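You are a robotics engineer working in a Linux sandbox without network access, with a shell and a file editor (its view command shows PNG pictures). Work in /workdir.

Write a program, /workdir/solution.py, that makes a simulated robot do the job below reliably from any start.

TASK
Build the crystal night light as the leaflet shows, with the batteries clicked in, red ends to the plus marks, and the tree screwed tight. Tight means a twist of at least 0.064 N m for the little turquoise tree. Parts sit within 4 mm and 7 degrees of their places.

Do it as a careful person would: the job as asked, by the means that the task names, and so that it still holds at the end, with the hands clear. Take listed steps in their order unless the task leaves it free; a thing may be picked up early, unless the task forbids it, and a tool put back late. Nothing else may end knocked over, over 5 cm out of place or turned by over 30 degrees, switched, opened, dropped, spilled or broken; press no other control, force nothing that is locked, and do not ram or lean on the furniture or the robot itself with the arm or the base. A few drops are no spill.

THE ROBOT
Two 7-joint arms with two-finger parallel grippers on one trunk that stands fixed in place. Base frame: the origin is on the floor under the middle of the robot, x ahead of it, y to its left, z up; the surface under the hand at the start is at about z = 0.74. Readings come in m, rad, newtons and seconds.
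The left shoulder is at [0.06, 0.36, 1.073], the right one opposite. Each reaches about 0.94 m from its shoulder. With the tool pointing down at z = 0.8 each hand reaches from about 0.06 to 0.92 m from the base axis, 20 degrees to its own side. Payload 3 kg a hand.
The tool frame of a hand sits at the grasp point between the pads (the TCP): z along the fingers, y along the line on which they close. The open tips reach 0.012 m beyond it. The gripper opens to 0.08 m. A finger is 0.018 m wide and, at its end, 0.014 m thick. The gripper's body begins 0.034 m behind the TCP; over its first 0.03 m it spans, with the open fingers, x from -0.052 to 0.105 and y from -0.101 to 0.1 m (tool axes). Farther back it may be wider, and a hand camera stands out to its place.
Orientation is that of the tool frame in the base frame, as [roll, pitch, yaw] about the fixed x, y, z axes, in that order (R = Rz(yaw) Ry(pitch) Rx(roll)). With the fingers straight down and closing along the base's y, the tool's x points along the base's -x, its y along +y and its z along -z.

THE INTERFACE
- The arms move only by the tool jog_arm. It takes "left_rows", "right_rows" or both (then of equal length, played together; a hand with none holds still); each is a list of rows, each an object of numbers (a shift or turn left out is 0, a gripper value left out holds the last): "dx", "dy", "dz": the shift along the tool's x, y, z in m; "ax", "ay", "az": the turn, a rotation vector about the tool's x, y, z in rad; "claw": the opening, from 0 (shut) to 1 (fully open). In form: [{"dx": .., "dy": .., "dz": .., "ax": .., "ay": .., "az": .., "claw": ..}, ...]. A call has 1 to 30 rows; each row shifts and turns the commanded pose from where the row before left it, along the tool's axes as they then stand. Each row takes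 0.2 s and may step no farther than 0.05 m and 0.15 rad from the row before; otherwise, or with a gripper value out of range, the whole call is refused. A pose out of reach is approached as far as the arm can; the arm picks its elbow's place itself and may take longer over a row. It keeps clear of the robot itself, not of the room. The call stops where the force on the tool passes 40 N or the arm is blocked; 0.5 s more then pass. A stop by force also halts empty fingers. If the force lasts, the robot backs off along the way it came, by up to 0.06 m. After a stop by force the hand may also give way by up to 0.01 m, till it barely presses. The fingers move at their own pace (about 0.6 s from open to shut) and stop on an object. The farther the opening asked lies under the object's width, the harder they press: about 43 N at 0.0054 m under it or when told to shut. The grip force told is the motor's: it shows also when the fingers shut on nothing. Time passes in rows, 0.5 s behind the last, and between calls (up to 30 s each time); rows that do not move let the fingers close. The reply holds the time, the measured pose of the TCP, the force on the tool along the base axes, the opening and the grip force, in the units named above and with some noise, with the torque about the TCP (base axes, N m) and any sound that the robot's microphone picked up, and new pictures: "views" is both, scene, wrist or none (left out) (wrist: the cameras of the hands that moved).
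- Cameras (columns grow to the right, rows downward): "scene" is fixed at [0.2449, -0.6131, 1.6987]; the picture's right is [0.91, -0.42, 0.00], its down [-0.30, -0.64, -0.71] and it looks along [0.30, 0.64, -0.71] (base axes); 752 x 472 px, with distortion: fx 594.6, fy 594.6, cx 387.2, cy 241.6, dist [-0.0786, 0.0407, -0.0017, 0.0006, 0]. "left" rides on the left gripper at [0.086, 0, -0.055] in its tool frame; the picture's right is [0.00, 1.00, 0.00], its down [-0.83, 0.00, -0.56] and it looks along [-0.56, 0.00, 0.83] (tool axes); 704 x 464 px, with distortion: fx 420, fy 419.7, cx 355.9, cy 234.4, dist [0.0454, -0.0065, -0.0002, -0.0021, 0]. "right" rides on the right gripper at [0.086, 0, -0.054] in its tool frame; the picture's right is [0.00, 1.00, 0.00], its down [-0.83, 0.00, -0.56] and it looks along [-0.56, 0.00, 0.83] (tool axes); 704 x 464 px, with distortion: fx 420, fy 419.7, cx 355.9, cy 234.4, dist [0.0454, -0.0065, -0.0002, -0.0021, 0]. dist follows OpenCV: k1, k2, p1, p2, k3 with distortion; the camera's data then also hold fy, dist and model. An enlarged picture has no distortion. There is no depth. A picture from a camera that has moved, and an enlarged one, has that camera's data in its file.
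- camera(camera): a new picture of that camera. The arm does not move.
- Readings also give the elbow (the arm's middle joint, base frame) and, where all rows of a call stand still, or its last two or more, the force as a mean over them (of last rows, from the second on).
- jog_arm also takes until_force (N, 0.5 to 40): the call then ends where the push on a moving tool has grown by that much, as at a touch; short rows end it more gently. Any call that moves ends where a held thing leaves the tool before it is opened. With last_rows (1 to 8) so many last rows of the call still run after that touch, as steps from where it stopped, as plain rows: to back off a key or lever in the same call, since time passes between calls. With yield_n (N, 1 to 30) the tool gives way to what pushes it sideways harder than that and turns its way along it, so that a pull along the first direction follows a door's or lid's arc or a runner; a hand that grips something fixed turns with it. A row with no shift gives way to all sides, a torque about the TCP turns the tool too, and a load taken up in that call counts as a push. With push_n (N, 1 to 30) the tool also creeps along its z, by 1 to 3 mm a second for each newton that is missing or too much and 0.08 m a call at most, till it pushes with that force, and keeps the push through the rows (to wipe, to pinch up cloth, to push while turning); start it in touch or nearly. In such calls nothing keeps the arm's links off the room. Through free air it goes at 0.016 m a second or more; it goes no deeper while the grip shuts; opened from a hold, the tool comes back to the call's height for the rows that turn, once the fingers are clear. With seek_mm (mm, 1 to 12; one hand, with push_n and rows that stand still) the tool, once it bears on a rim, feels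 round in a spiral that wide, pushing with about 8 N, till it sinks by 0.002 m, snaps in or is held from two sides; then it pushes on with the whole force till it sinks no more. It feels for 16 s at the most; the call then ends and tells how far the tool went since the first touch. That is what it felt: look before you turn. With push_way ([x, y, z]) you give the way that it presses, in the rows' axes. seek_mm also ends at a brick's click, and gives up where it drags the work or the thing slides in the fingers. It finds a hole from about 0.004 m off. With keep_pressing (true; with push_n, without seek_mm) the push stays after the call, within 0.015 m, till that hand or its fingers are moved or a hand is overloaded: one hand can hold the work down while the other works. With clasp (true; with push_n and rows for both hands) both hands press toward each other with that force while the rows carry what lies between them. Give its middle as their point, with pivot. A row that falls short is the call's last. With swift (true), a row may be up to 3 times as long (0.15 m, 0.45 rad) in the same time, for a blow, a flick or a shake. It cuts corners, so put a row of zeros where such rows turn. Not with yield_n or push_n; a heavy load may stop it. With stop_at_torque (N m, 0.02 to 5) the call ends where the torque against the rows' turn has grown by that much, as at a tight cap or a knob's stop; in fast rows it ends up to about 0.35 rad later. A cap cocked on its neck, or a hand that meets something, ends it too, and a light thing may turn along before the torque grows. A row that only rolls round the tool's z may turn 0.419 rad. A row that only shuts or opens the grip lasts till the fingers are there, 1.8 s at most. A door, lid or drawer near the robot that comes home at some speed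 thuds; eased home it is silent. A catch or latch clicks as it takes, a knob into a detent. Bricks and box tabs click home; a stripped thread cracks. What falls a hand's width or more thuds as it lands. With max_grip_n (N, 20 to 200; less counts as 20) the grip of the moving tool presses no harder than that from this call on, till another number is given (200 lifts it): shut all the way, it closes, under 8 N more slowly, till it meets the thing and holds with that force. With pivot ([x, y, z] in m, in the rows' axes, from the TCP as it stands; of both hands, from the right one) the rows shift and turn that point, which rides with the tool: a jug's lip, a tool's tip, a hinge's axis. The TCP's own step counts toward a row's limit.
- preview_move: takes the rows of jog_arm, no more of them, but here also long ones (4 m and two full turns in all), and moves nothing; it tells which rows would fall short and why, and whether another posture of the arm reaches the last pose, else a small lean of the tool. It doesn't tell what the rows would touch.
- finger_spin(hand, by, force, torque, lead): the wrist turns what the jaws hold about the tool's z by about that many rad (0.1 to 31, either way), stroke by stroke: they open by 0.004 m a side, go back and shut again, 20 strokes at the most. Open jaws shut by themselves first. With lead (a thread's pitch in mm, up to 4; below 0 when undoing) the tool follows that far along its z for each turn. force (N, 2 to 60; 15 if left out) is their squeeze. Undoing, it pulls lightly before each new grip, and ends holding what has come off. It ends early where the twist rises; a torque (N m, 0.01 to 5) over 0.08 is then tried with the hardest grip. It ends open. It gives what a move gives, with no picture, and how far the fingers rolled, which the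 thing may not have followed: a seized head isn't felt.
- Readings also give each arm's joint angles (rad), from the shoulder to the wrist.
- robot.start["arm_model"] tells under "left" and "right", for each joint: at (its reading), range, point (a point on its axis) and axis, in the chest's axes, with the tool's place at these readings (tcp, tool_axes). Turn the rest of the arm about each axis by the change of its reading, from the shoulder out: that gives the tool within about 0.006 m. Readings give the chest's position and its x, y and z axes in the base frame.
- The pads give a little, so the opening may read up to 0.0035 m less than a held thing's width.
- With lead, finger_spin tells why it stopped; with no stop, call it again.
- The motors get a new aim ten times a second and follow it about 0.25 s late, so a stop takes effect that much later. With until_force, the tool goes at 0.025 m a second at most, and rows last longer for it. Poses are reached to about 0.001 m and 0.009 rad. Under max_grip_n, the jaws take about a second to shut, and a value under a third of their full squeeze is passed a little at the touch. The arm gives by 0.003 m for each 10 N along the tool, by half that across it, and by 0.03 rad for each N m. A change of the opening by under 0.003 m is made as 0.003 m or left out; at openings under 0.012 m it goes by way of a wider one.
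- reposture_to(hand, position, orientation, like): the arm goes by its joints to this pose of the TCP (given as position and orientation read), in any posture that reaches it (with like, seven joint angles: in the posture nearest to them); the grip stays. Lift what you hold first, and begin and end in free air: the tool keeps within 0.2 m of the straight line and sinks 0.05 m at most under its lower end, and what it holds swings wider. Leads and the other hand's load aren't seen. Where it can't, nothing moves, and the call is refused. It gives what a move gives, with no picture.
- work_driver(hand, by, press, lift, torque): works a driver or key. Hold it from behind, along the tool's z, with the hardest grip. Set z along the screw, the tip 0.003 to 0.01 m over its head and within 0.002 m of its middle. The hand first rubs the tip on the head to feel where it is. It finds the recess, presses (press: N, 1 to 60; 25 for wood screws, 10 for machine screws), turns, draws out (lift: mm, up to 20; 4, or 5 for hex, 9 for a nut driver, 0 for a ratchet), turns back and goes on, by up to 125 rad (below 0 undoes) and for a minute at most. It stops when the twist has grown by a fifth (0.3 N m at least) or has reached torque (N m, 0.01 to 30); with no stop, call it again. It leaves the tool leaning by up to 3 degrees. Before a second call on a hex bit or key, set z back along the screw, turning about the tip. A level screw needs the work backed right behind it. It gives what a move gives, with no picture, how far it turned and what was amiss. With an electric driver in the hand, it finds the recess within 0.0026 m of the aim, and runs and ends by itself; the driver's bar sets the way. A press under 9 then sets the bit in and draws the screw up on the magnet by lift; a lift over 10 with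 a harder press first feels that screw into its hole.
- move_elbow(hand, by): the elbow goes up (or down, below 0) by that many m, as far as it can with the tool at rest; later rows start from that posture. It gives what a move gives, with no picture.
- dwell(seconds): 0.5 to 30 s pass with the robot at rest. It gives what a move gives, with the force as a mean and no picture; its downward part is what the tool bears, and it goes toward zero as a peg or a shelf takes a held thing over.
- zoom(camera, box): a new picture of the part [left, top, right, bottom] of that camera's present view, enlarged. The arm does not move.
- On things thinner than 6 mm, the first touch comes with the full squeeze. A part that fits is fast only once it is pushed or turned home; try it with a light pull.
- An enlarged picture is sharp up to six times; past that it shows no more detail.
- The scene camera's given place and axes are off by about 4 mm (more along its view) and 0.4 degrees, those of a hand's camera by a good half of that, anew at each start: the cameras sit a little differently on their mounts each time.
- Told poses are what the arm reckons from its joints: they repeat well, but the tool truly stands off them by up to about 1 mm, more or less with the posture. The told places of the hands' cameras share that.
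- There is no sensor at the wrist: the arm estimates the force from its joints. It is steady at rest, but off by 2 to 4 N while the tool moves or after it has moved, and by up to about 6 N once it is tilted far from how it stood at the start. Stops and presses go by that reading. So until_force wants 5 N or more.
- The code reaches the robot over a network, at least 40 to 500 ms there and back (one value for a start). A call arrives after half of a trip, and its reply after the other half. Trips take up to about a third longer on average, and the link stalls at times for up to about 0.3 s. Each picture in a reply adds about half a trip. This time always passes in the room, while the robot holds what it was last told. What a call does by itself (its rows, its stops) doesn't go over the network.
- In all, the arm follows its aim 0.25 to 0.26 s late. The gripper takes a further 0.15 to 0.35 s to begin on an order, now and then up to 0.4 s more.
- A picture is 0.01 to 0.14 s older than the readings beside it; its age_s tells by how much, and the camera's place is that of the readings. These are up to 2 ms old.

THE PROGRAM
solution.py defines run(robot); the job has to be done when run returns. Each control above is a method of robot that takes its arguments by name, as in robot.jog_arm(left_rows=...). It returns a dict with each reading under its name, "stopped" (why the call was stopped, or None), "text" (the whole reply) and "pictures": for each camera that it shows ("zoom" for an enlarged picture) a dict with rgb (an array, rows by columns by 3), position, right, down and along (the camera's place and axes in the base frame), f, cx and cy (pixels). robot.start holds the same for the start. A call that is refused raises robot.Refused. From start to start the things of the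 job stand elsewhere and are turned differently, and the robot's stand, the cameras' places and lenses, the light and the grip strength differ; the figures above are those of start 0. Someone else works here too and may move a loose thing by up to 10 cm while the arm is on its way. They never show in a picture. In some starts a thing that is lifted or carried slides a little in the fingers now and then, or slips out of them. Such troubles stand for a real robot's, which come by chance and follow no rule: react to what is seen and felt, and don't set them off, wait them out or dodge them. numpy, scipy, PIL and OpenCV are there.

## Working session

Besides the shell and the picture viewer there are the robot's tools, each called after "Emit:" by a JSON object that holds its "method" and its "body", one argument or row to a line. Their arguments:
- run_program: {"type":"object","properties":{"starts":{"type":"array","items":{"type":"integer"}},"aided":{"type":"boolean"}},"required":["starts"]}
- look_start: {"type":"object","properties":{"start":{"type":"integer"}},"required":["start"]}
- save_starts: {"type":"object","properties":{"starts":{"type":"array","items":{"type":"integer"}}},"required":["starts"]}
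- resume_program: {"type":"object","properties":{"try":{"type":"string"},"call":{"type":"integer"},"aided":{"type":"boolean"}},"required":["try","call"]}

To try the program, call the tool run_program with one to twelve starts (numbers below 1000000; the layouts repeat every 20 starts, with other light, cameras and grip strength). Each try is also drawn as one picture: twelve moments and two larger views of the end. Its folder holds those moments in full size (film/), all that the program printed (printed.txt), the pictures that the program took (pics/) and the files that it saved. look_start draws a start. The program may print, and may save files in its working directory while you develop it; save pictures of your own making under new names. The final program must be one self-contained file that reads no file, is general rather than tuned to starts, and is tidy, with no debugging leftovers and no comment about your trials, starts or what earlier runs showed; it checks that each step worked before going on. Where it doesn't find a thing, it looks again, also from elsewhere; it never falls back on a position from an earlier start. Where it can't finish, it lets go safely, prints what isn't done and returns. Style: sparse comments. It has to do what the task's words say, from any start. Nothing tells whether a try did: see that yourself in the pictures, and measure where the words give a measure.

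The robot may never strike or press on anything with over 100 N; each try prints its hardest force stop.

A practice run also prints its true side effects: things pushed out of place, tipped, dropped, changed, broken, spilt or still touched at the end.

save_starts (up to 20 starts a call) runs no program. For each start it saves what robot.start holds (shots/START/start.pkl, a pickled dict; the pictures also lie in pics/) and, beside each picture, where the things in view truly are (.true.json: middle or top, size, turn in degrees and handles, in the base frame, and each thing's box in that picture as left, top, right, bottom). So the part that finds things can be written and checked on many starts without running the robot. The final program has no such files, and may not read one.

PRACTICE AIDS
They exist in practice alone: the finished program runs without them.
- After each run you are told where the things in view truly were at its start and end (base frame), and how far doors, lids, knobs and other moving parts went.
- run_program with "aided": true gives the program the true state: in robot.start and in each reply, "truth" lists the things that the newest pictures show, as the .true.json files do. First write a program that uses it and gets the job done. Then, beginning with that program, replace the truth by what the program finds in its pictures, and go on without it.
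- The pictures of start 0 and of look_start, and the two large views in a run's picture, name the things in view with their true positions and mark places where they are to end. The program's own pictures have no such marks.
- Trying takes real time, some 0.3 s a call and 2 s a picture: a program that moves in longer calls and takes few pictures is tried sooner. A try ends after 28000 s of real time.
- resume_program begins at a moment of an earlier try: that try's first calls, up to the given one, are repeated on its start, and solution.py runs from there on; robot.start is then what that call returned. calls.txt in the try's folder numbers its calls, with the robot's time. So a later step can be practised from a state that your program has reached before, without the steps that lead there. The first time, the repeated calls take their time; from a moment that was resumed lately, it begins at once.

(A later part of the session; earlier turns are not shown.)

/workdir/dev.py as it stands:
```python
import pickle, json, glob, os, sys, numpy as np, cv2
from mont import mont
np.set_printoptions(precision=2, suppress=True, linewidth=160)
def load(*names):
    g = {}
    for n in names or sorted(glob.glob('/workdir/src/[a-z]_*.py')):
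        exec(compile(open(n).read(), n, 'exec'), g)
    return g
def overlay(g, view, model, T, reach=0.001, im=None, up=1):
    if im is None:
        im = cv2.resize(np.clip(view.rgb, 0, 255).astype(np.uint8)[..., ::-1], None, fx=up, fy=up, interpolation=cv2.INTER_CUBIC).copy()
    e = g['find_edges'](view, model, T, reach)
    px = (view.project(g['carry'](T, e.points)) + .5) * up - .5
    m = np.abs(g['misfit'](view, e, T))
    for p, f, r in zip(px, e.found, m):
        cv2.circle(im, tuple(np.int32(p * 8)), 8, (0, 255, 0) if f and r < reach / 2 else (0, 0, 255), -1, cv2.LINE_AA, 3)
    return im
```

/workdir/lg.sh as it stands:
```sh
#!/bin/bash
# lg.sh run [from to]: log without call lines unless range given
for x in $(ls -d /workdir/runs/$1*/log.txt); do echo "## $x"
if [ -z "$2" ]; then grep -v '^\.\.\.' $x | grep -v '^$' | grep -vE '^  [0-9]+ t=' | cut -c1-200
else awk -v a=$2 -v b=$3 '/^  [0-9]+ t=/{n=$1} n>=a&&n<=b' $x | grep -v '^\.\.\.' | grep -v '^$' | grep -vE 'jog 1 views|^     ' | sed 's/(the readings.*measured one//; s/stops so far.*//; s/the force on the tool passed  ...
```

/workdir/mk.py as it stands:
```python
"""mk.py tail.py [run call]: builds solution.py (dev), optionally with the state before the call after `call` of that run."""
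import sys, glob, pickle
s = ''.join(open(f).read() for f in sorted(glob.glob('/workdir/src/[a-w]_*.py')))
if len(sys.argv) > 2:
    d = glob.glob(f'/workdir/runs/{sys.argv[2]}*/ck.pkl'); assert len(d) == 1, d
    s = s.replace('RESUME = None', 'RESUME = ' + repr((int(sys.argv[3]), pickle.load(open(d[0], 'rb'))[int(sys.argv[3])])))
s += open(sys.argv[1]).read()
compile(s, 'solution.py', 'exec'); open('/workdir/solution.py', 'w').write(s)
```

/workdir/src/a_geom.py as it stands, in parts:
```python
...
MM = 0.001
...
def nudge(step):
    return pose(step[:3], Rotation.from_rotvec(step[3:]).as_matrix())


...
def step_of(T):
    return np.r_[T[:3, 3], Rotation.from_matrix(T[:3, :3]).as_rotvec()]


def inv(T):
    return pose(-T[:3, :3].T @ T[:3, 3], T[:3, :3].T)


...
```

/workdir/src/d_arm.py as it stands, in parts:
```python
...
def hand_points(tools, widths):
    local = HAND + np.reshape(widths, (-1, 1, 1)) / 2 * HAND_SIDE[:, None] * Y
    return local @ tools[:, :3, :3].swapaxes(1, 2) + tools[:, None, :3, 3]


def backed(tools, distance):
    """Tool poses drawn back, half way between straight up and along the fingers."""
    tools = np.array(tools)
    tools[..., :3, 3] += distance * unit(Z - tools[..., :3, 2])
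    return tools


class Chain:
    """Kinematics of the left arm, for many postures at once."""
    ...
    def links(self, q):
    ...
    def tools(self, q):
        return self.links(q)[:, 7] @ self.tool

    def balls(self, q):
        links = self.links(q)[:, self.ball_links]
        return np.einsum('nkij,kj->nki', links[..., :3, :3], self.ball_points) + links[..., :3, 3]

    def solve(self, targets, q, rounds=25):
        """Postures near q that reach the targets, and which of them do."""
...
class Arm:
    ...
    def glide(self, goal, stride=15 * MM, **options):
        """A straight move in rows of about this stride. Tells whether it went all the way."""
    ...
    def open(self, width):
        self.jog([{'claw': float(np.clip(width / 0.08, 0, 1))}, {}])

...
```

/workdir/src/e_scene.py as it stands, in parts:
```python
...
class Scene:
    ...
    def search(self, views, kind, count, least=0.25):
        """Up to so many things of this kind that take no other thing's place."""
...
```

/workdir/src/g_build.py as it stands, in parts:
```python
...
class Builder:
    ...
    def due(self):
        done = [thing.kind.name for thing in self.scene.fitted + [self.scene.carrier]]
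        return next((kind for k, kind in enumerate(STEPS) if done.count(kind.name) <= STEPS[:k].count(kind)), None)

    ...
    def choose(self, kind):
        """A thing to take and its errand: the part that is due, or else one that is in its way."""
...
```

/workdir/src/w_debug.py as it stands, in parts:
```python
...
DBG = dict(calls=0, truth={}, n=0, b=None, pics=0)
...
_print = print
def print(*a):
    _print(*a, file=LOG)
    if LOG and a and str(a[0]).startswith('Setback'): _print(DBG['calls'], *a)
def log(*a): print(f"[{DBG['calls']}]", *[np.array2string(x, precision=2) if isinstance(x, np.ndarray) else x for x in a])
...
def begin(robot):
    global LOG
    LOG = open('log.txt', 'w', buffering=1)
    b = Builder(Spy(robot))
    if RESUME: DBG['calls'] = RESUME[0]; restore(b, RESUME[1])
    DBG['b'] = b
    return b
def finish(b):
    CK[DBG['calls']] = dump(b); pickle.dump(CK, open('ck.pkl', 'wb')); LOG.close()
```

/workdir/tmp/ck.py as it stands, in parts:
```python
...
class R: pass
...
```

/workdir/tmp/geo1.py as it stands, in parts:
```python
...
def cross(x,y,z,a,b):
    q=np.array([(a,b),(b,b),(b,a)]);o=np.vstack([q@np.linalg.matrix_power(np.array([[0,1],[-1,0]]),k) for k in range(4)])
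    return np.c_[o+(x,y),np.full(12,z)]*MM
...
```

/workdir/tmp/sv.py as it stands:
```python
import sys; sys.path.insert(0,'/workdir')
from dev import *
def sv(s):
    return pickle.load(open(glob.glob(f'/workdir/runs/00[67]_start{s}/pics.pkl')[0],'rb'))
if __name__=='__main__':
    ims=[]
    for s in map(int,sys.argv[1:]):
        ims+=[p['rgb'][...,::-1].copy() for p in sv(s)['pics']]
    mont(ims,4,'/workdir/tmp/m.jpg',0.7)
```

View /workdir/runs/023_start38/film.png

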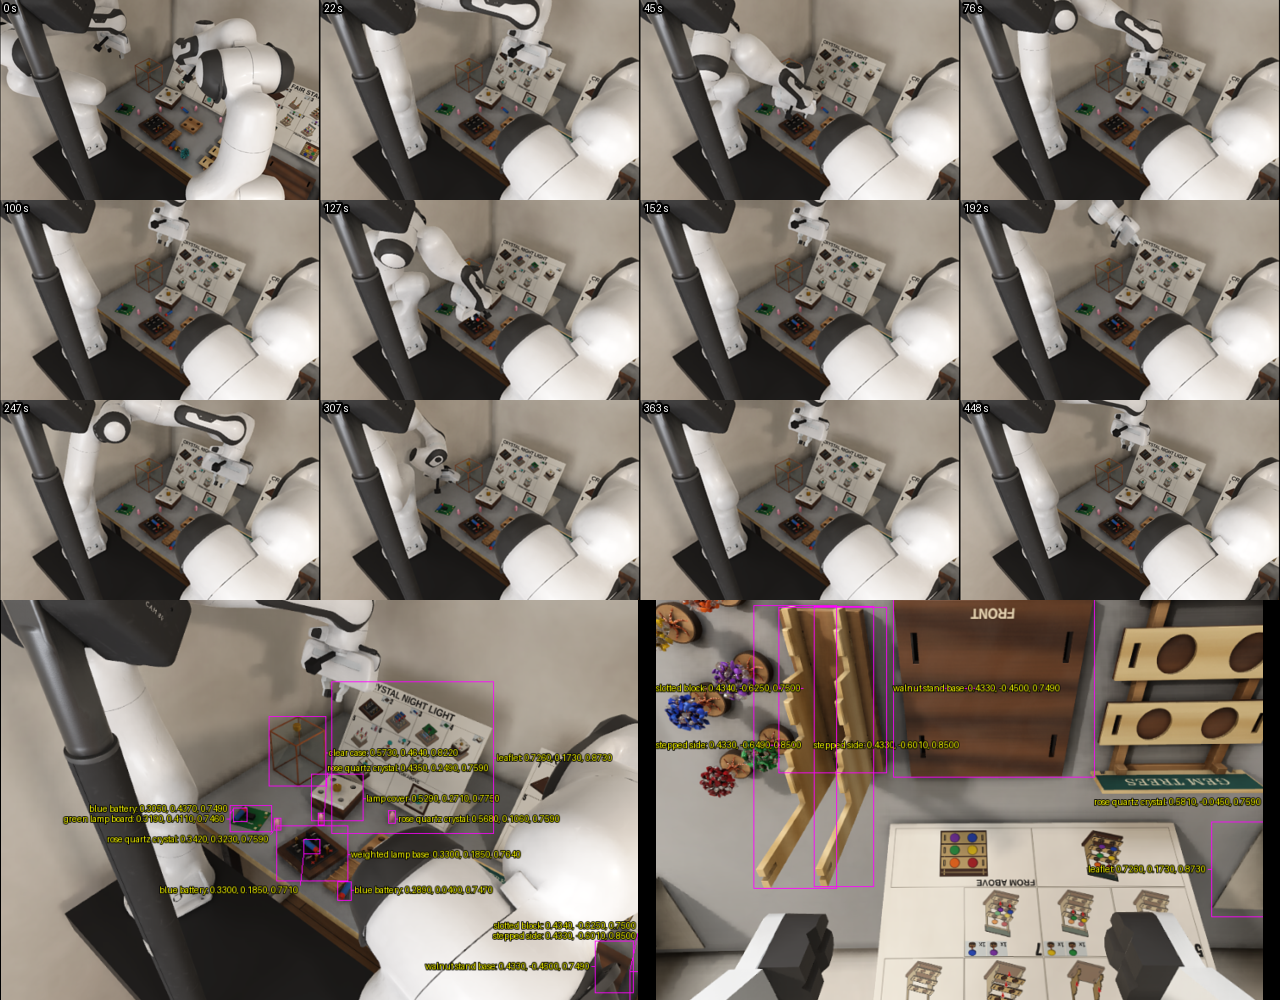

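```bash
cd /workdir && python sm.py 023_start37 | cut -c1-220 | tail -22; W=230 ./lg.sh 023_start37 308 318 ; W=230 ./lg.sh 023_start37 331 346; grep -n "leant" runs/023_start37/log.txt | cut -c1-330; ls runs/023_start38/ov_14[68]* runs/023_start37/ov_3[34]* runs/023_start39/ov_0[89]*
```

```text
282 crystal c2.1 l0 w14 h0.0 h0.0 S0.88/0.6
311 tree c5.2 l18 w50 R R R
Setback: the arm refused a move: it found no way there; nothing moved
330 tree c16.4 l35 w50 insp0.56 W1 W-0 LEANT@343
Setback: the fingers did not get down to the tree E74/50@344
358 tree c6.0 l18 w50 R R R
Setback: the arm refused a move: it found no way there; nothing moved
381 tree c7.9 l18 w50 R R R R
Setback: the arm refused a move: it found no way there; nothing moved
403 tree c16.2 l35 w50 insp0.56 W-3 W-5 LEANT@414
Setback: the fingers did not get down to the tree E73/47@415
429 tree c16.3 l35 w50 insp0.56 insp0.59 W-2 W-1 LEANT@440
Setback: the fingers did not get down to the tree E69/47@441
455 tree c16.6 l35 w50 insp0.53 insp0.54 W1 W-4 LEANT@466
Setback: the fingers did not get down to the tree E76/49@467
481 tree c16.3 l35 w50 insp0.55 insp0.58 W4 W-2 LEANT@492
Setback: the fingers did not get down to the tree E76/50@493
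507 tree c16.4 l35 w50 insp0.58 W-0 W-2 LEANT@518
Setback: the fingers did not get down to the tree E75/49@519
533 tree c9.0 l18 w50 R R R
Setback: the arm refused a move: it found no way there; nothing moved
[546] END due tree
## /workdir/runs/023_start37/log.txt
  308 t=497.6 rep 0  p=[383.7 247.2 907.2] F=[-0.2 -0.6  2. ] w=23.0 g=0  q=1.43,0.23,-1.22,2.42,0.41,1.39,-0.61 way=0.70  
  309 t=499.5 rep 0  p=[431.4 247.6 997. ] F=[-1.3 -0.5  0.1] w=23.0 g=0  q=0.84,0.06,-0.67,2.20,0.25,1.59,-0.25 way=0.59  
  310 t=501.3 rep 0  p=[ 461.9  294.8 1151. ] F=[0.2 0.3 0.3] w=23.0 g=0  q=0.13,-0.15,-0.00,1.99,0.06,1.79,0.13 way=0.71  
[311] glance False res 0.49/3
[311] == take tree 5.2 [273.65 263.96 760.93] lean 18 0.05 0.066
  312 t=504.8 rep 0  p=[ 493.8  148.8 1086.4] F=[ 0.9 -1.8  0.5] w=23.0 g=0  q=0.56,-0.18,-0.35,2.32,0.80,1.18,-0.18 way=0.74  
  313 t=506.6 rep 0  p=[487.2 171.4 975.4] F=[ 0.  -3.1  1.4] w=23.0 g=0  q=0.98,-0.21,-0.68,2.65,1.54,0.57,-0.48 way=0.74  
[314] reposture_to REFUSED it found no way there; nothing moved
  315 t=508.0 rep 0  p=[412.4 227.6 887.8] F=[ 1.4 -4.3 -0.6] w=23.0 g=0  q=1.27,-0.24,-0.94,2.81,1.91,0.25,-0.64 way=0.37  
[316] reposture_to REFUSED it found no way there; nothing moved
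  317 t=509.1 rep 0  p=[351.1 259.6 852.1] F=[ 0.4 -2.1  0.6] w=23.0 g=0  q=1.29,-0.23,-0.93,2.91,2.07,0.12,-0.67 way=0.15  
[318] reposture_to REFUSED it found no way there; nothing moved
Setback: the arm refused a move: it found no way there; nothing moved
## /workdir/runs/023_start37/log.txt
  331 t=531.3 rep 0  p=[ 587.6  465.6 1150.3] F=[ 1.8 -1.6  1.4] w=23.0 g=0  q=0.36,-0.23,-0.37,2.22,-0.88,1.02,0.28 way=0.94  
  332 t=533.4 rep 0  p=[ 593.9  388.7 1092.4] F=[ 0.6 -4.   2.3] w=23.0 g=0  q=0.63,-0.30,-0.77,2.45,-1.85,0.24,0.47 way=0.97  
  333 t=535.5 rep 0  p=[338.5 312.5 952.1] F=[ 0.2 -2.2 -0.2] w=23.0 g=0  q=0.94,-0.40,-1.21,2.69,-2.79,-0.51,0.61 way=0.94  
  334 t=537.7 rep 0  p=[316.8 355.5 885. ] F=[-0.8 -3.3 -0.2] w=23.0 g=0  q=0.15,0.01,-0.56,2.73,-2.50,-0.51,0.09 way=0.79  
  335 t=539.8 rep 0  p=[283.  302.3 825. ] F=[ 1.1 -2.3  0.6] w=23.0 g=0  q=-0.74,0.41,0.22,2.76,-2.22,-0.52,-0.39 way=0.90  
  336 t=541.4 jog 2  p=[282.9 302.3 825. ] F=[ 1.2 -2.3  0.7] w=66.2 g=0    
[337] inspect tree False [0.56] [-0.28  0.81  0.   -0.    0.   -0.2 ]
  338 t=544.2 jog 6  p=[282.2 293.4 794.9] F=[-0.4 -1.8  2.1] w=66.2 g=0  WALL=12 ELBOW=44 room=12 q=-0.81,0.55,0.26,2.75,-2.14,-0.42,-0.53  
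  339 t=545.0 jog 1  p=[282.2 293.2 793.5] F=[-0.8 -1.7  1.9] w=66.2 g=0  WALL=10   
  340 t=545.9 jog 1  p=[282.1 293.4 793.7] F=[-0.8 -0.9  1.8] w=66.2 g=0  WALL=9   
[341] inspect tree False [0.6] [-0.15 -0.22  0.   -0.    0.   -0.1 ]
  342 t=548.2 jog 4 until=9 p=[281.8 289.6 783.6] F=[-1.4 -1.4  0.7] w=66.2 g=0  WALL=1   
  343 t=551.4 jog 7 until=9 p=[282.9 285.8 772.3] F=[ 0.1 -3.1  0.5] w=66.2 g=0  WALL=-0  row 7: the arm was blocked (forearm on something outside); the commanded pose is now the measured one the left forearm leant on something, u
Setback: the fingers did not get down to the tree
  344 t=553.8 jog 9  p=[283.5 300.7 822.6] F=[-0.4 -3.8  0.9] w=66.2 g=0  ELBOW=74 room=50 q=-0.64,0.41,0.13,2.77,-2.16,-0.54,-0.47  hardest press of base, trunk or arm so far: 61 N 
  345 t=556.5 rep 0  p=[318.9 346.5 887.9] F=[-1.2  0.2  1.5] w=66.2 g=0  q=0.07,0.01,-0.45,2.73,-2.48,-0.53,0.07 way=0.71  hardest press of base, trunk or arm so far: 61 N 
  346 t=558.7 rep 0  p=[337.8 310.1 950.2] F=[-0.2 -1.6  0.6] w=66.2 g=0  q=0.95,-0.38,-1.21,2.69,-2.79,-0.51,0.59 way=0.89  hardest press of base, trunk or arm so far: 61 N 
521:  343 t=551.4 jog 7 until=9 p=[282.9 285.8 772.3] F=[ 0.1 -3.1  0.5] w=66.2 g=0  WALL=-0  row 7: the arm was blocked (forearm on something outside); the commanded pose is now the measured one the left forearm leant on something, up to 62 N hardest press of base, trunk or arm so far: 61 N stops so far: 1
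654:  414 t=667.6 jog 7 until=9 p=[282.5 286.2 775.1] F=[ 0.5 -3.4  1.6] w=66.2 g=0  WALL=-5  row 6: the arm was blocked (forearm on something outside); the commanded pose is now the measured one the left forearm leant on something, up to 61 N hardest press of base, trunk or arm so far: 61 N stops so far: 2
702:  440 t=716.6 jog 7 until=9 p=[281.1 287.2 776.4] F=[-0.3 -0.8 -0.6] w=66.2 g=0  WALL=-1  row 6: the arm was blocked; the commanded pose is now the measured one the left forearm leant on something, up to 53 N hardest press of base, trunk or arm so far: 61 N stops so far: 3
750:  466 t=766.1 jog 7 until=9 p=[283.1 284.9 772. ] F=[-0.7 -1.9 -0.2] w=66.2 g=0  WALL=-4  row 7: the arm was blocked (forearm on something outside); the commanded pose is now the measured one the left forearm leant on something, up to 67 N hardest press of base, trunk or arm so far: 65 N stops so far: 4
798:  492 t=815.7 jog 7 until=9 p=[281.7 286.5 770.3] F=[-0.2  0.   1.7] w=66.2 g=0  WALL=-2  row 7: the arm was blocked (forearm on something outside); the commanded pose is now the measured one the left forearm leant on something, up to 63 N hardest press of base, trunk or arm so far: 65 N stops so far: 5
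846:  518 t=863.4 jog 7 until=9 p=[282.6 285.7 771. ] F=[ 0.9 -2.9  1.5] w=66.2 g=0  WALL=-2  row 7: the arm was blocked (forearm on something outside); the commanded pose is now the measured one the left forearm leant on something, up to 66 N hardest press of base, trunk or arm so far: 65 N stops so far: 6
runs/023_start37/ov_330_70.jpg
runs/023_start37/ov_337_71.jpg
runs/023_start37/ov_341_72.jpg
runs/023_start38/ov_146_17.jpg
runs/023_start38/ov_148_18.jpg
runs/023_start39/ov_082_15.jpg
runs/023_start39/ov_086_16.jpg
runs/023_start39/ov_089_17.jpg
runs/023_start39/ov_091_18.jpg
```

```bash
cd /workdir/tmp && cat > t4.py <<'E'
from ck import *
np.set_printoptions(precision=2)
r=R(); r.start=sv(18)['start']; c=Chain(r.start)
acc=[];last=[]
for f in sorted(glob.glob('/workdir/runs/02[0-9]*/log.txt')):
    prev=None
    for l in open(f):
        if ' rep ' in l and (m:=re.search(r'q=(\S+) way',l)):
            prev=np.array(m[1].split(','),float); acc.append(prev); ref=0
        elif 'REFUSED' in l: ref+=1
        elif 'arm refused' in l: last.append((f.split('/')[-2],prev))
acc=np.array(acc)
S=c.points[0]
def d(q):
    b=c.balls(q)[:,6:]; R_=c.ball_radii[6:]
    p=b-S; p[...,2]=np.maximum(p[...,2],0)
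    return (np.linalg.norm(p,axis=-1)-R_)*1000
D=d(acc); m=D.min(1)
print(np.percentile(m,[0,0.2,0.5,1,2,5,10]))
for i in np.argsort(m)[:25]: print(acc[i],D[i].round())
print()
for n,q in last: print(n,q,d(q[None])[0].round())
E
python t4.py
```

```text
[108.28 142.43 148.54 153.3  163.14 194.22 214.03]
[ 0.97 -0.11 -0.23  2.98 -0.87  0.49 -0.52] [185. 127. 108. 115. 164.]
[ 0.79 -0.05 -0.01  2.97 -0.85  0.46 -0.5 ] [187. 130. 113. 117. 166.]
[ 0.72 -0.05  0.07  2.97 -0.85  0.46 -0.49] [187. 130. 113. 117. 166.]
[ 0.1   0.02 -0.07  2.87 -1.59  0.3  -0.23] [206. 133. 113. 126. 198.]
[ 0.28 -0.02  0.21  2.91 -0.73  0.49 -0.52] [198. 150. 139. 145. 186.]
[ 0.32  0.06  0.18  2.77 -1.54  0.18 -1.09] [224. 156. 144. 160. 232.]
[-0.53  0.19  0.46  2.77 -1.76 -0.17  0.2 ] [224. 158. 145. 154. 227.]
[-0.76  0.41  0.23  2.77 -2.22 -0.51 -0.39] [224. 173. 158. 148. 205.]
[-0.76  0.41  0.23  2.77 -2.22 -0.51 -0.4 ] [224. 173. 158. 148. 205.]
[ 0.93 -0.56 -0.71  2.92 -0.58  0.76 -2.36] [196. 157. 148. 156. 185.]
[ 0.92 -0.56 -0.71  2.92 -0.58  0.77 -2.64] [196. 157. 148. 156. 185.]
[-0.49  0.19  0.45  2.76 -1.38 -0.18  0.12] [226. 160. 149. 159. 230.]
[ 0.57 -0.04  0.24  2.94 -0.51  0.53 -0.36] [193. 156. 149. 150. 176.]
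[ 0.89 -0.56 -0.69  2.92 -0.55  0.76 -1.9 ] [196. 159. 151. 158. 185.]
[-0.76  0.42  0.24  2.76 -2.24 -0.52 -0.38] [226. 176. 162. 151. 208.]
[-0.74  0.41  0.22  2.76 -2.22 -0.52 -0.39] [226. 175. 161. 151. 209.]
[-0.75  0.41  0.23  2.76 -2.23 -0.52 -0.38] [226. 176. 162. 152. 209.]
[ 0.94 -0.54 -0.72  2.91 -0.57  0.76 -2.37] [198. 160. 152. 160. 188.]
[ 0.94 -0.56 -0.72  2.91 -0.57  0.78 -2.2 ] [198. 160. 152. 160. 188.]
[-0.76  0.41  0.24  2.76 -2.24 -0.52 -0.39] [226. 176. 162. 152. 209.]
[ 0.88 -0.56 -0.67  2.92 -0.53  0.75 -1.15] [196. 160. 153. 159. 185.]
[ 0.84 -0.53 -0.66  2.93 -0.49  0.7  -0.27] [195. 160. 153. 159. 181.]
[ 0.84 -0.53 -0.65  2.93 -0.49  0.71 -0.26] [195. 160. 153. 159. 181.]
[-0.51  0.2   0.48  2.76 -1.23 -0.19  0.09] [226. 163. 153. 163. 230.]
[ 0.89 -0.54 -0.7   2.92 -0.52  0.72  0.52] [196. 160. 153. 160. 185.]

020_start22 [ 0.78  0.02 -0.14  2.46  1.25  0.82  0.8 ] [279. 355. 392. 393. 329.]
020_start22 [ 2.46  0.54 -1.57  2.94  0.77  0.81 -0.26] [193. 227. 241. 227. 175.]
020_start22 [ 2.46  0.54 -1.57  2.94  0.77  0.81 -0.26] [193. 227. 241. 227. 175.]
020_start26 [ 0.62  0.13 -0.    2.76  2.51 -0.52 -3.56] [226. 266. 286. 281. 232.]
020_start26 [ 0.62  0.13 -0.    2.76  2.51 -0.52 -3.56] [226. 266. 286. 281. 232.]
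020_start26 [ 0.62  0.13 -0.    2.76  2.51 -0.52 -3.56] [226. 266. 286. 281. 232.]
020_start26 [ 0.62  0.13 -0.    2.76  2.51 -0.52 -3.56] [226. 266. 286. 281. 232.]
020_start26 [ 0.62  0.13 -0.    2.76  2.51 -0.52 -3.56] [226. 266. 286. 281. 232.]
020_start26 [ 0.62  0.13 -0.    2.76  2.51 -0.52 -3.56] [226. 266. 286. 281. 232.]
020_start26 [ 0.62  0.13 -0.    2.76  2.51 -0.52 -3.56] [226. 266. 286. 281. 232.]
020_start26 [ 0.62  0.13 -0.    2.76  2.51 -0.52 -3.56] [226. 266. 286. 281. 232.]
020_start26 [ 0.62  0.13 -0.    2.76  2.51 -0.52 -3.56] [226. 266. 286. 281. 232.]
020_start26 [ 0.62  0.13 -0.    2.76  2.51 -0.52 -3.56] [226. 266. 286. 281. 232.]
020_start26 [ 0.62  0.13 -0.    2.76  2.51 -0.52 -3.56] [226. 266. 286. 281. 232.]
020_start26 [ 0.62  0.13 -0.    2.76  2.51 -0.52 -3.56] [226. 266. 286. 281. 232.]
020_start27 [-0.04  0.16  0.24  2.7   2.52 -0.36 -0.92] [237. 280. 302. 299. 252.]
020_start27 [-0.04  0.16  0.24  2.7   2.52 -0.36 -0.92] [237. 280. 302. 299. 252.]
020_start27 [-0.04  0.16  0.24  2.7   2.52 -0.36 -0.92] [237. 280. 302. 299. 252.]
020_start27 [-0.04  0.16  0.24  2.7   2.52 -0.36 -0.92] [237. 280. 302. 299. 252.]
020_start27 [-0.04  0.16  0.24  2.7   2.52 -0.36 -0.92] [237. 280. 302. 299. 252.]
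020_start27 [-0.04  0.16  0.24  2.7   2.52 -0.36 -0.92] [237. 280. 302. 299. 252.]
020_start27 [-0.04  0.16  0.24  2.7   2.52 -0.36 -0.92] [237. 280. 302. 299. 252.]
020_start27 [-0.04  0.16  0.24  2.7   2.52 -0.36 -0.92] [237. 280. 302. 299. 252.]
020_start27 [-0.04  0.16  0.24  2.7   2.52 -0.36 -0.92] [237. 280. 302. 299. 252.]
020_start27 [ 0.68 -0.04 -0.11  2.45  0.95  0.84 -1.15] [281. 350. 385. 388. 332.]
022_start22 [ 1.96  0.18 -0.91  2.86  2.44 -0.06  1.25] [207. 244. 261. 252. 198.]
023_start37 [ 1.29 -0.23 -0.93  2.91  2.07  0.12 -0.67] [198. 244. 262. 252. 188.]
023_start37 [-1.43  0.17  1.32  2.79 -2.88 -0.15 -2.21] [220. 207. 212. 215. 225.]
023_start37 [ 1.38 -0.26 -0.98  2.97  2.1   0.01 -0.64] [187. 228. 243. 232. 168.]
023_start37 [-1.82  0.33  1.68  2.83 -2.71 -0.21  0.61] [213. 187. 187. 190. 214.]
023_start38 [ 0.75 -0.19 -1.03  2.89  2.31  0.17 -2.34] [202. 242. 259. 251. 194.]
023_start38 [ 0.77 -0.18 -1.04  2.89  2.32  0.17 -2.35] [202. 242. 258. 250. 194.]
023_start38 [ 0.79 -0.15 -1.08  2.86  2.33  0.24 -2.37] [207. 249. 266. 259. 204.]
023_start38 [ 0.79 -0.2  -1.08  2.89  2.33  0.17 -2.37] [202. 241. 258. 250. 194.]
023_start38 [ 0.77 -0.14 -1.06  2.86  2.32  0.24 -2.35] [207. 249. 267. 260. 204.]
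023_start38 [ 0.73 -0.19 -1.02  2.9   2.31  0.18 -2.34] [200. 239. 256. 247. 191.]
023_start38 [ 0.75 -0.19 -1.03  2.89  2.31  0.18 -2.34] [202. 242. 259. 251. 194.]
023_start38 [ 0.74 -0.18 -1.03  2.9   2.31  0.18 -2.34] [200. 239. 256. 247. 191.]
```

```bash
cd /workdir && grep -n "^ *8[4-9]\b" runs/023_start38/calls.txt | cut -c1-420; cat > tmp/x_t.py <<'E'

def run(robot):
    b = begin(robot); arm = b.arm
    try:
        plan = b.choose(b.due())[0]
        q = plan.posture; T = arm.chain.tools(q[None])[0]
        log('goal', q, T[:3, 3] / MM, T[:3, :3])
        s = step_of(inv(arm.T) @ T)
        r = robot.preview_move(left_rows=[dict(zip(('dx', 'dy', 'dz', 'ax', 'ay', 'az'), s.tolist()))]); DBG['calls'] += 1
        log(r['text'])
        arm.glide(T, 8 * MM); log(arm.q, (arm.T[:3, 3] - T[:3, 3]) / MM)
        robot.camera(camera='scene')
        arm.glide(backed(T, -0.03), 8 * MM); log(arm.q, (arm.T[:3, 3] - T[:3, 3]) / MM)
        robot.camera(camera='scene')
    except Exception:
        print(traceback.format_exc()); _print(traceback.format_exc()[-500:])
    finish(b)
E
python mk.py tmp/x_t.py 023_start38 87
```

```text
84:84 161.2 s reposture_to
85:85 162.7 s reposture_to
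86:86 165.3 s reposture_to
87:87 167.3 s reposture_to
88:88 169.3 s reposture_to
89:89 170.2 s jog_arm
```

Emit:
{"method": "resume_program", "body": {
  "try": "023_start38",
  "call": 85,
  "aided": true
}}

```text
start 38: the program ran to its end; ended at 169 s after 5 calls; force stops 0; side effects: none; picture: runs/024_start38/film.png
truly, at the start (base frame, m): weighted lamp base middle [0.33, 0.185, 0.764], turned -96.0 degrees; green lamp board middle [0.319, 0.411, 0.746], turned -70.0 degrees; lamp cover middle [0.529, 0.271, 0.775], turned -171.0 degrees; rose quartz crystal middle [0.342, 0.323, 0.759], turned 57.0 degrees; rose quartz crystal middle [0.581, -0.045, 0.759], turned 138.0 degrees; rose quartz crystal middle [0.568, 0.106, 0.759], turned 139.0 degrees; rose quartz crystal middle [0.435, 0.249, 0.759], turned -63.0 degrees; clear case middle [0.573, 0.464, 0.822], turned 87.0 degrees; blue battery middle [0.526, 0.15, 0.747], turned 78.0 degrees; blue battery middle [0.289, 0.04, 0.747], turned -166.0 degrees; blue battery middle [0.305, 0.437, 0.749], turned 14.0 degrees; little turquoise tree middle [0.281, -0.021, 0.761], turned 83.0 degrees; crystal block middle [0.456, 0.05, 0.748], turned -90.0 degrees; battery rest middle [0.326, 0.075, 0.748], turned -90.0 degrees; leaflet middle [0.726, 0.173, 0.873], turned -92.0 degrees; green sign middle [0.531, -0.215, 0.779], turned -90.0 degrees
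truly, at the end (base frame, m): weighted lamp base middle [0.33, 0.185, 0.764], turned -96.0 degrees; green lamp board middle [0.319, 0.411, 0.746], turned -70.0 degrees; lamp cover middle [0.529, 0.271, 0.775], turned -171.0 degrees; rose quartz crystal middle [0.342, 0.323, 0.759], turned 57.0 degrees; rose quartz crystal middle [0.581, -0.045, 0.759], turned 138.0 degrees; rose quartz crystal middle [0.568, 0.106, 0.759], turned 139.0 degrees; rose quartz crystal middle [0.435, 0.249, 0.759], turned -63.0 degrees; clear case middle [0.573, 0.464, 0.822], turned 87.0 degrees; blue battery middle [0.33, 0.185, 0.771], turned -97.0 degrees; blue battery middle [0.289, 0.04, 0.747], turned -166.0 degrees; blue battery middle [0.305, 0.437, 0.749], turned 14.0 degrees; stepped side middle [0.433, -0.601, 0.85], turned -90.0 degrees; stepped side middle [0.433, -0.649, 0.85], turned -90.0 degrees; battery rest middle [0.326, 0.075, 0.748], turned -90.0 degrees; walnut stand base middle [0.433, -0.45, 0.749], turned -90.0 degrees; slotted block middle [0.434, -0.625, 0.75], turned -90.0 degrees
```

```bash
cd /workdir && cut -c1-420 runs/024_start38/log.txt | head -40; ls runs/024_start38/pics
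```

```text
[87] goal [ 0.88 -0.16 -1.23  2.94  2.54  0.09 -2.61] [289.05 441.5  818.67] [[-0.9  -0.24  0.37]
 [-0.29  0.95 -0.07]
 [-0.34 -0.17 -0.93]]
[88] every row is in reach
  89 t=166.3 jog 9  p=[295.5 441.6 821.7] F=[-2.   1.   1.6] w=17.9 g=0   row 9: the arm was blocked (arm near the robot's body); the commanded pose is now the measured one stops so far: 1
[89] [ 0.37 -0.11 -0.61  2.98  2.34  0.16 -2.31] [6.45 0.1  3.03]
  90 t=168.3 jog 5  p=[294.7 440.3 789.9] F=[-0.3  1.6  0.8] w=17.9 g=0  ELBOW=63 room=50 q=0.37,0.08,-0.59,2.95,2.44,0.30,-2.36  stops so far: 1
[90] [ 0.37  0.08 -0.59  2.95  2.44  0.3  -2.36] [  5.65  -1.2  -28.77]
112_scene.json
112_scene.png
114_scene.json
114_scene.png
```

```bash
cd /workdir/tmp && cat > t4.py <<'E'
from ck import *
np.set_printoptions(precision=2)
r=R(); r.start=sv(18)['start']; c=Chain(r.start)
acc=[];last=[]
for f in sorted(glob.glob('/workdir/runs/02[0-9]*/log.txt')):
    prev=pp=None
    for l in open(f):
        if ' rep ' in l and (m:=re.search(r'q=(\S+) way',l)):
            pp=prev; prev=np.array(m[1].split(','),float); acc.append(prev); ref=0
        elif 'arm refused' in l and f.split('/')[-2]>'021': last.append((f.split('/')[-2],prev,prev+(prev-pp)/np.abs(prev-pp).max()*0.15))
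acc=np.array(acc)
S=c.points[0]
def d(q):
    L=c.links(q); ax=L[:,1,:3,:3]@c.axes[1]; T=c.tools(q)
    P=hand_points(T,np.full(len(q),0.03)); out=[]
    def caps(P):
        p=P-S; t=np.clip(np.einsum('nkj,nj->nk',p,ax),-0.075,0.075); return np.linalg.norm(p-t[...,None]*ax[:,None],axis=-1)
    def col(P):
        p=P-S; p[...,2]=np.maximum(p[...,2],0); return np.linalg.norm(p,axis=-1)
    B=c.balls(q)[:,6:]; Rr=c.ball_radii[6:]
    n=5
    return 1000*np.column_stack([caps(P[:,:-n]).min(1),(caps(P[:,-n:])-0.056).min(1),(caps(B)-Rr).min(1),col(P[:,:-n]).min(1),(col(P[:,-n:])-0.056).min(1),(col(B)-Rr).min(1)])
D=d(acc)
print(np.percentile(D,[0,0.1,0.2,0.5,1,2,5],axis=0).round())
print()
for n,q,q2 in last: print(n,q,d(q[None])[0].round(),d(q2[None])[0].round())
for q in [(0.88,-0.16,-1.23,2.94,2.54,0.09,-2.61),(0.37,-0.11,-0.61,2.98,2.34,0.16,-2.31),(0.37,0.08,-0.59,2.95,2.44,0.3,-2.36)]: print(d(np.array([q])).round())
for k in range(6):
    i=D[:,k].argmin(); print(k,acc[i],D[i].round())
E
python t4.py
```

```text
[[ 88.  66.  93. 115. 139. 108.]
 [ 88.  68.  95. 116. 141. 113.]
 [ 89.  68.  98. 117. 142. 142.]
 [105.  74. 105. 119. 146. 149.]
 [136.  90. 116. 128. 155. 153.]
 [157. 123. 130. 151. 181. 163.]
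 [184. 189. 144. 199. 229. 194.]]

022_start22 [ 1.96  0.18 -0.91  2.86  2.44 -0.06  1.25] [162.  79. 150. 176. 145. 198.] [133.  64. 142. 148. 130. 190.]
023_start37 [ 1.29 -0.23 -0.93  2.91  2.07  0.12 -0.67] [159.  92. 134. 153. 162. 188.] [131.  49. 106.  92. 119. 156.]
023_start37 [-1.43  0.17  1.32  2.79 -2.88 -0.15 -2.21] [120.  73. 154. 118. 146. 207.] [128.  48. 132.  93. 121. 193.]
023_start37 [ 1.38 -0.26 -0.98  2.97  2.1   0.01 -0.64] [137.  67. 113. 118. 139. 168.] [120.  36.  92.  74. 109. 148.]
023_start37 [-1.82  0.33  1.68  2.83 -2.71 -0.21  0.61] [108.  71. 115. 118. 141. 187.] [113.  61. 116. 110. 135. 183.]
023_start38 [ 0.75 -0.19 -1.03  2.89  2.31  0.17 -2.34] [184.  78. 135. 173. 149. 194.] [167.  52. 119. 129. 120. 177.]
023_start38 [ 0.77 -0.18 -1.04  2.89  2.32  0.17 -2.35] [184.  77. 134. 171. 148. 194.] [167.  51. 119. 126. 119. 176.]
023_start38 [ 0.79 -0.15 -1.08  2.86  2.33  0.24 -2.37] [195.  87. 142. 193. 158. 204.] [171.  60. 123. 146. 130. 188.]
023_start38 [ 0.79 -0.2  -1.08  2.89  2.33  0.17 -2.37] [182.  76. 132. 171. 147. 194.] [163.  45. 113. 119. 113. 171.]
023_start38 [ 0.77 -0.14 -1.06  2.86  2.32  0.24 -2.35] [196.  88. 142. 192. 159. 204.] [171.  59. 123. 143. 129. 186.]
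023_start38 [ 0.73 -0.19 -1.02  2.9   2.31  0.18 -2.34] [183.  76. 132. 169. 146. 191.] [166.  47. 115. 119. 113. 169.]
023_start38 [ 0.75 -0.19 -1.03  2.89  2.31  0.18 -2.34] [185.  79. 135. 174. 149. 194.] [169.  51. 119. 128. 117. 174.]
023_start38 [ 0.74 -0.18 -1.03  2.9   2.31  0.18 -2.34] [183.  76. 132. 168. 146. 191.] [164.  45. 112. 114. 111. 167.]
[[156.  42. 111. 114. 113. 176.]]
[[179.  65. 133. 121. 118. 163.]]
[[200.  75. 144. 118. 116. 167.]]
0 [ 0.94 -0.4  -1.21  2.69 -2.8  -0.52  0.61] [ 88. 122. 161. 148. 186. 225.]
1 [ 1.37 -0.02 -1.09  2.96  2.12 -0.02 -2.14] [157.  66. 110. 120. 140. 167.]
2 [ 1.81  0.84 -1.55  2.98  1.23  0.91 -1.15] [182. 163.  93. 154. 213. 162.]
3 [ 1.41  0.3  -1.3   2.98  0.5   0.8  -0.54] [165. 182.  97. 115. 190. 156.]
4 [ 1.38 -0.26 -0.98  2.97  2.1   0.01 -0.64] [137.  67. 113. 118. 139. 168.]
5 [ 0.97 -0.11 -0.23  2.98 -0.87  0.49 -0.52] [211. 243. 107. 176. 231. 108.]
```

View /workdir/runs/024_start38/pics/112_scene.png

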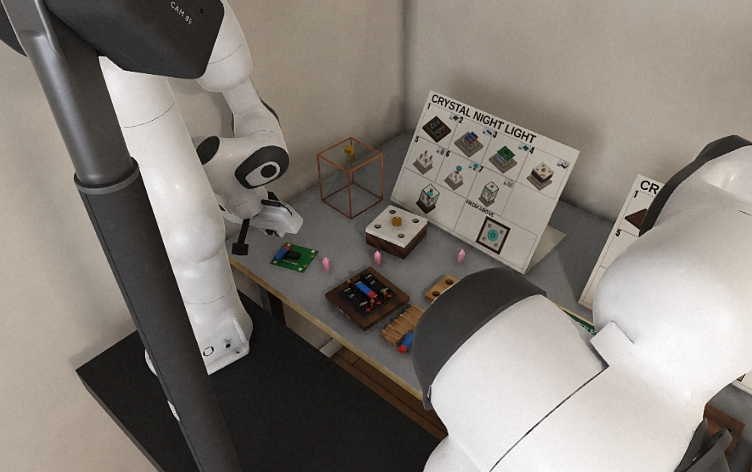

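```bash
cd /workdir/tmp && cat > t5.py <<'E'
from ck import *
np.set_printoptions(precision=2)
r=R(); r.start=sv(18)['start']; c=Chain(r.start)
pairs=[]
for f in sorted(glob.glob('/workdir/runs/02[23]*/log.txt')):
    prev=None
    for l in open(f):
        if not re.match(r'  \d+ t=',l): continue
        m=re.search(r' q=([-\d.,]+)',l); p=np.array(re.search(r'p=\[(.*?)\]',l)[1].split(),float)
        if m:
            q=np.array(m[1].split(','),float)
            if prev is not None and ' rep ' not in l: pairs.append((f.split('/')[-2],l.split()[0],prev,q))
            prev,pp=q,p
        elif prev is not None and np.linalg.norm(p-pp)>2: prev=None
def emu(q,goal,gain=0,n=30):
    T0=c.tools(q[None])[0]; s=step_of(inv(T0)@goal)
    for k in range(1,n+1):
        tg=T0@nudge(s*k/n); L=c.links(q[None])[0]; T=L[7]@c.tool
        e=np.r_[tg[:3,3]-T[:3,3],Rotation.from_matrix(tg[:3,:3]@T[:3,:3].T).as_rotvec()]
        ax=np.einsum('kij,kj->ki',L[:7,:3,:3],c.axes); pt=np.einsum('kij,kj->ki',L[:7,:3,:3],c.points)+L[:7,:3,3]
        J=np.hstack([np.cross(ax,T[:3,3]-pt),ax]).T
        q=q+np.linalg.pinv(J)@e
    return q
el=lambda q:c.balls(q[None])[0,2:4].mean(0)*1000
E=[]
for f,n,a,b in pairs:
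    G=c.tools(b[None])[0]; p=emu(a,G); m=c.solve(G[None],a[None])[0][0]
    E.append((np.linalg.norm(el(a)-el(b)),np.linalg.norm(el(p)-el(b)),np.linalg.norm(el(m)-el(b))))
    if max(E[-1][1:])>30: print(f[-9:],n,a,b,p,np.round(E[-1]))
print(len(E),np.percentile(E,[50,90,100],axis=0))
for n in range(20):
    d=pickle.load(open(f'scene{n}.pkl','rb')); T=np.array(d['carrier'][1]); print(n,round(d['front'],2),round(d['left'],2),T[:2,3],round(np.hypot(T[0,3]-.06,T[1,3]-.36),2),round(np.hypot(T[0,3]-.06,T[1,3]+.36),2), end=' | ')
m=r.start['arm_model']['right']; print(); print(np.array(m['range']).T); print(np.array(m['point'])); print(np.array(m['axis'])); print(m['at'],m['tcp'],m['tool_axes'])
E
python t5.py | cut -c1-1500
```

```text
3_start27 363 [ 1.36 -0.63 -1.3   2.88 -1.01  0.74 -2.66] [ 0.48 -0.28 -0.22  2.96 -0.14  0.46  1.81] [ 1.43 -0.84 -1.38  2.86 -1.16  0.93 -3.79] [176. 242. 459.]
3_start39 404 [-0.52  0.45  0.92  2.25 -0.57  0.69 -3.65] [-0.04  0.3   0.44  2.27 -0.22  0.61 -1.09] [-0.04  0.3   0.44  2.27 -0.22  0.61 -1.09] [69.  0. 90.]
34 [[ 44.98   0.41   1.32]
 [ 78.87   2.17  26.33]
 [176.   242.47 459.36]]Traceback (most recent call last):
  File "/workdir/tmp/t5.py", line 32, in <module>
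    d=pickle.load(open(f'scene{n}.pkl','rb')); T=np.array(d['carrier'][1]); print(n,round(d['front'],2),round(d['left'],2),T[:2,3],round(np.hypot(T[0,3]-.06,T[1,3]-.36),2),round(np.hypot(T[0,3]-.06,T[1,3]+.36),2), end=' | ')
                                                                            ~~~~~^^^^^^^^^^^^^^^^^^^^^^^^^^^^^^^^^^^^^^^^^^^^^^^^^^^^^^^^^^^^^^^^^^^^^^^^^^^^^^^^^^^^^^^^^^^^^^^^^^^^^^^^^^^^^^^^^^^^^^^^^^^^^^^^^^^^^^^^^^^^^^^
TypeError: print() got an unexpected keyword argument 'end'
```

```bash
cd /workdir/tmp && cat > t6.py <<'E'
from ck import *
import builtins; print=builtins.print
np.set_printoptions(precision=2)
r=R(); r.start=sv(18)['start']
for n in range(20):
    d=pickle.load(open(f'scene{n}.pkl','rb')); T=np.array(d['carrier'][1]); print(n,round(d['front'],2),round(d['left'],2),T[:2,3],round(np.hypot(T[0,3]-.06,T[1,3]-.36),2),round(np.hypot(T[0,3]-.06,T[1,3]+.36),2), end=' | ')
for side in ('left','right'):
    m=r.start['arm_model'][side]; print(); print(np.array(m['range']).T); print(np.array(m['point'])); print(np.array(m['axis'])); print(m['at'],m['tcp'],m['tool_axes'])
print([k for k in r.start])
E
python t6.py | cut -c1-1500; cat sv.py topview.py
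```

```text
0 0.37 0.58 [0.59 0.22] 0.55 0.79 | 1 0.23 0.58 [0.43 0.2 ] 0.4 0.67 | 2 0.22 0.63 [0.46 0.25] 0.41 0.73 | 3 0.27 0.54 [0.38 0.17] 0.37 0.62 | 4 0.27 0.53 [0.44 0.16] 0.43 0.64 | 5 0.27 0.53 [0.36 0.14] 0.37 0.58 | 6 0.22 0.53 [0.47 0.16] 0.46 0.66 | 7 0.22 0.63 [0.37 0.26] 0.32 0.69 | 8 0.37 0.58 [0.59 0.22] 0.55 0.78 | 9 0.37 0.59 [0.6 0.2] 0.56 0.77 | 10 0.32 0.53 [0.54 0.2 ] 0.51 0.74 | 11 0.27 0.54 [0.47 0.17] 0.45 0.67 | 12 0.37 0.54 [0.5  0.21] 0.47 0.72 | 13 0.37 0.53 [0.58 0.19] 0.55 0.76 | 14 0.32 0.54 [0.56 0.21] 0.52 0.76 | 15 0.27 0.53 [0.54 0.16] 0.52 0.71 | 16 0.22 0.54 [0.36 0.14] 0.37 0.59 | 17 0.21 0.63 [0.42 0.28] 0.37 0.73 | 18 0.22 0.58 [0.33 0.19] 0.32 0.61 | 19 0.37 0.54 [0.55 0.15] 0.53 0.71 | 
[[-2.86 -1.73 -2.86  0.1  -2.86 -0.58 -3.65]
 [ 2.86  1.73  2.86  3.04  2.86  3.12  2.08]]
[[ 0.06  0.36  0.  ]
 [ 0.06  0.36  0.  ]
 [-0.11  0.29  0.26]
 [-0.04  0.32  0.31]
 [ 0.32  0.46  0.23]
 [ 0.32  0.46  0.23]
 [ 0.4   0.49  0.12]]
[[ 0.    0.   -1.  ]
 [-0.37  0.93  0.  ]
 [ 0.52  0.21 -0.83]
 [-0.36  0.93  0.  ]
 [-0.85 -0.34  0.41]
 [-0.37  0.93  0.  ]
 [ 0.    0.    1.  ]]
[-0.38013, -0.5997, 0.00785, 2.58832, 0.00471, 1.15384, -0.3749] [0.3974, 0.4914, 0.0199] [[-1.0, -0.0007, 0.0008], [-0.0007, 1.0, -0.0001], [-0.0008, -0.0001, -1.0]]

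[[-2.86 -1.73 -2.86  0.1  -2.86 -0.58 -3.65]
 [ 2.86  1.73  2.86  3.04  2.86  3.12  2.08]]
[[ 0.06 -0.36  0.  ]
 [ 0.06 -0.36  0.  ]
 [ 0.15 -0.28  0.29]
 [ 0.21 -0.23  0.26]
 [ 0.47  0.03  0.13]
 [ 0.47  0.03  0.13]
 [ 0.53  0.1   0.02]]
[[ 0.    0.    1.  ]
 [-0.64  0.77  0.  ]
 [ 0.29  0.24  0.92]
 [-0.7   0.71  0.03]
 [ 0.6   0.61 -0.52]
 [-0.71  0.7   0.  ]
 [ 0.    0.   -1.  ]]
[0.69848, 0.39043, 0.08378, 1.73433, -0.03683, 1.01753, 0.79517] [0.5288, 0.0967, -0.0774] [[-1.0, -0.0002, -0.0002], [-0.0002, 1.0, 0.0009], [0.0002, 0.0009, -1.0]]
['stopped', 'text', 'time_s', 'left_position', 'left_orientation', 'left_ft_force', 'left_wrist_torque', 'left_width', 'left_grip_force', 'left_joint angles', 'left_elbow', 'right_position', 'right_orientation', 'right_ft_force', 'right_wrist_torque', 'right_width', 'right_grip_force', 'right_joint angles', 'right_elbow', 'chest position', 'chest axes', 'truth', 'arm_model']
import sys; sys.path.insert(0,'/workdir')
from dev import *
def sv(s):
    return pickle.load(open(glob.glob(f'/workdir/runs/00[67]_start{s}/pics.pkl')[0],'rb'))
if __name__=='__main__':
    ims=[]
    for s in map(int,sys.argv[1:]):
        ims+=[p['rgb'][...,::-1].copy() for p in sv(s)['pics']]
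    mont(ims,4,'/workdir/tmp/m.jpg',0.7)
import cv2, numpy as np
def topview(b, title=''):
    s=b.scene; im=np.full((520,760,3),235,np.uint8); f=lambda P: np.int32(np.column_stack([(s.left+0.02-P[:,1])*1000, 500-(P[:,0]-s.front)*1000*1+0]))
    col=dict(battery=(200,80,0),crystal=(200,120,255),tree=(150,150,0),board=(0,140,0),cover=(120,120,120),case=(0,100,200),base=(30,50,90))
    for t in s.things:
        for bx in t.boxes(): cv2.polylines(im,[cv2.convexHull(f(bx.corners))],True,col.get(t.kind.name,(80,170,210)),1,cv2.LINE_AA)
    cv2.line(im,(0,500),(760,500),(0,0,0)); cv2.line(im,(20,0),(20,500),(0,0,0)); cv2.putText(im,title,(30,20),0,0.6,(0,0,0))
    return im
```

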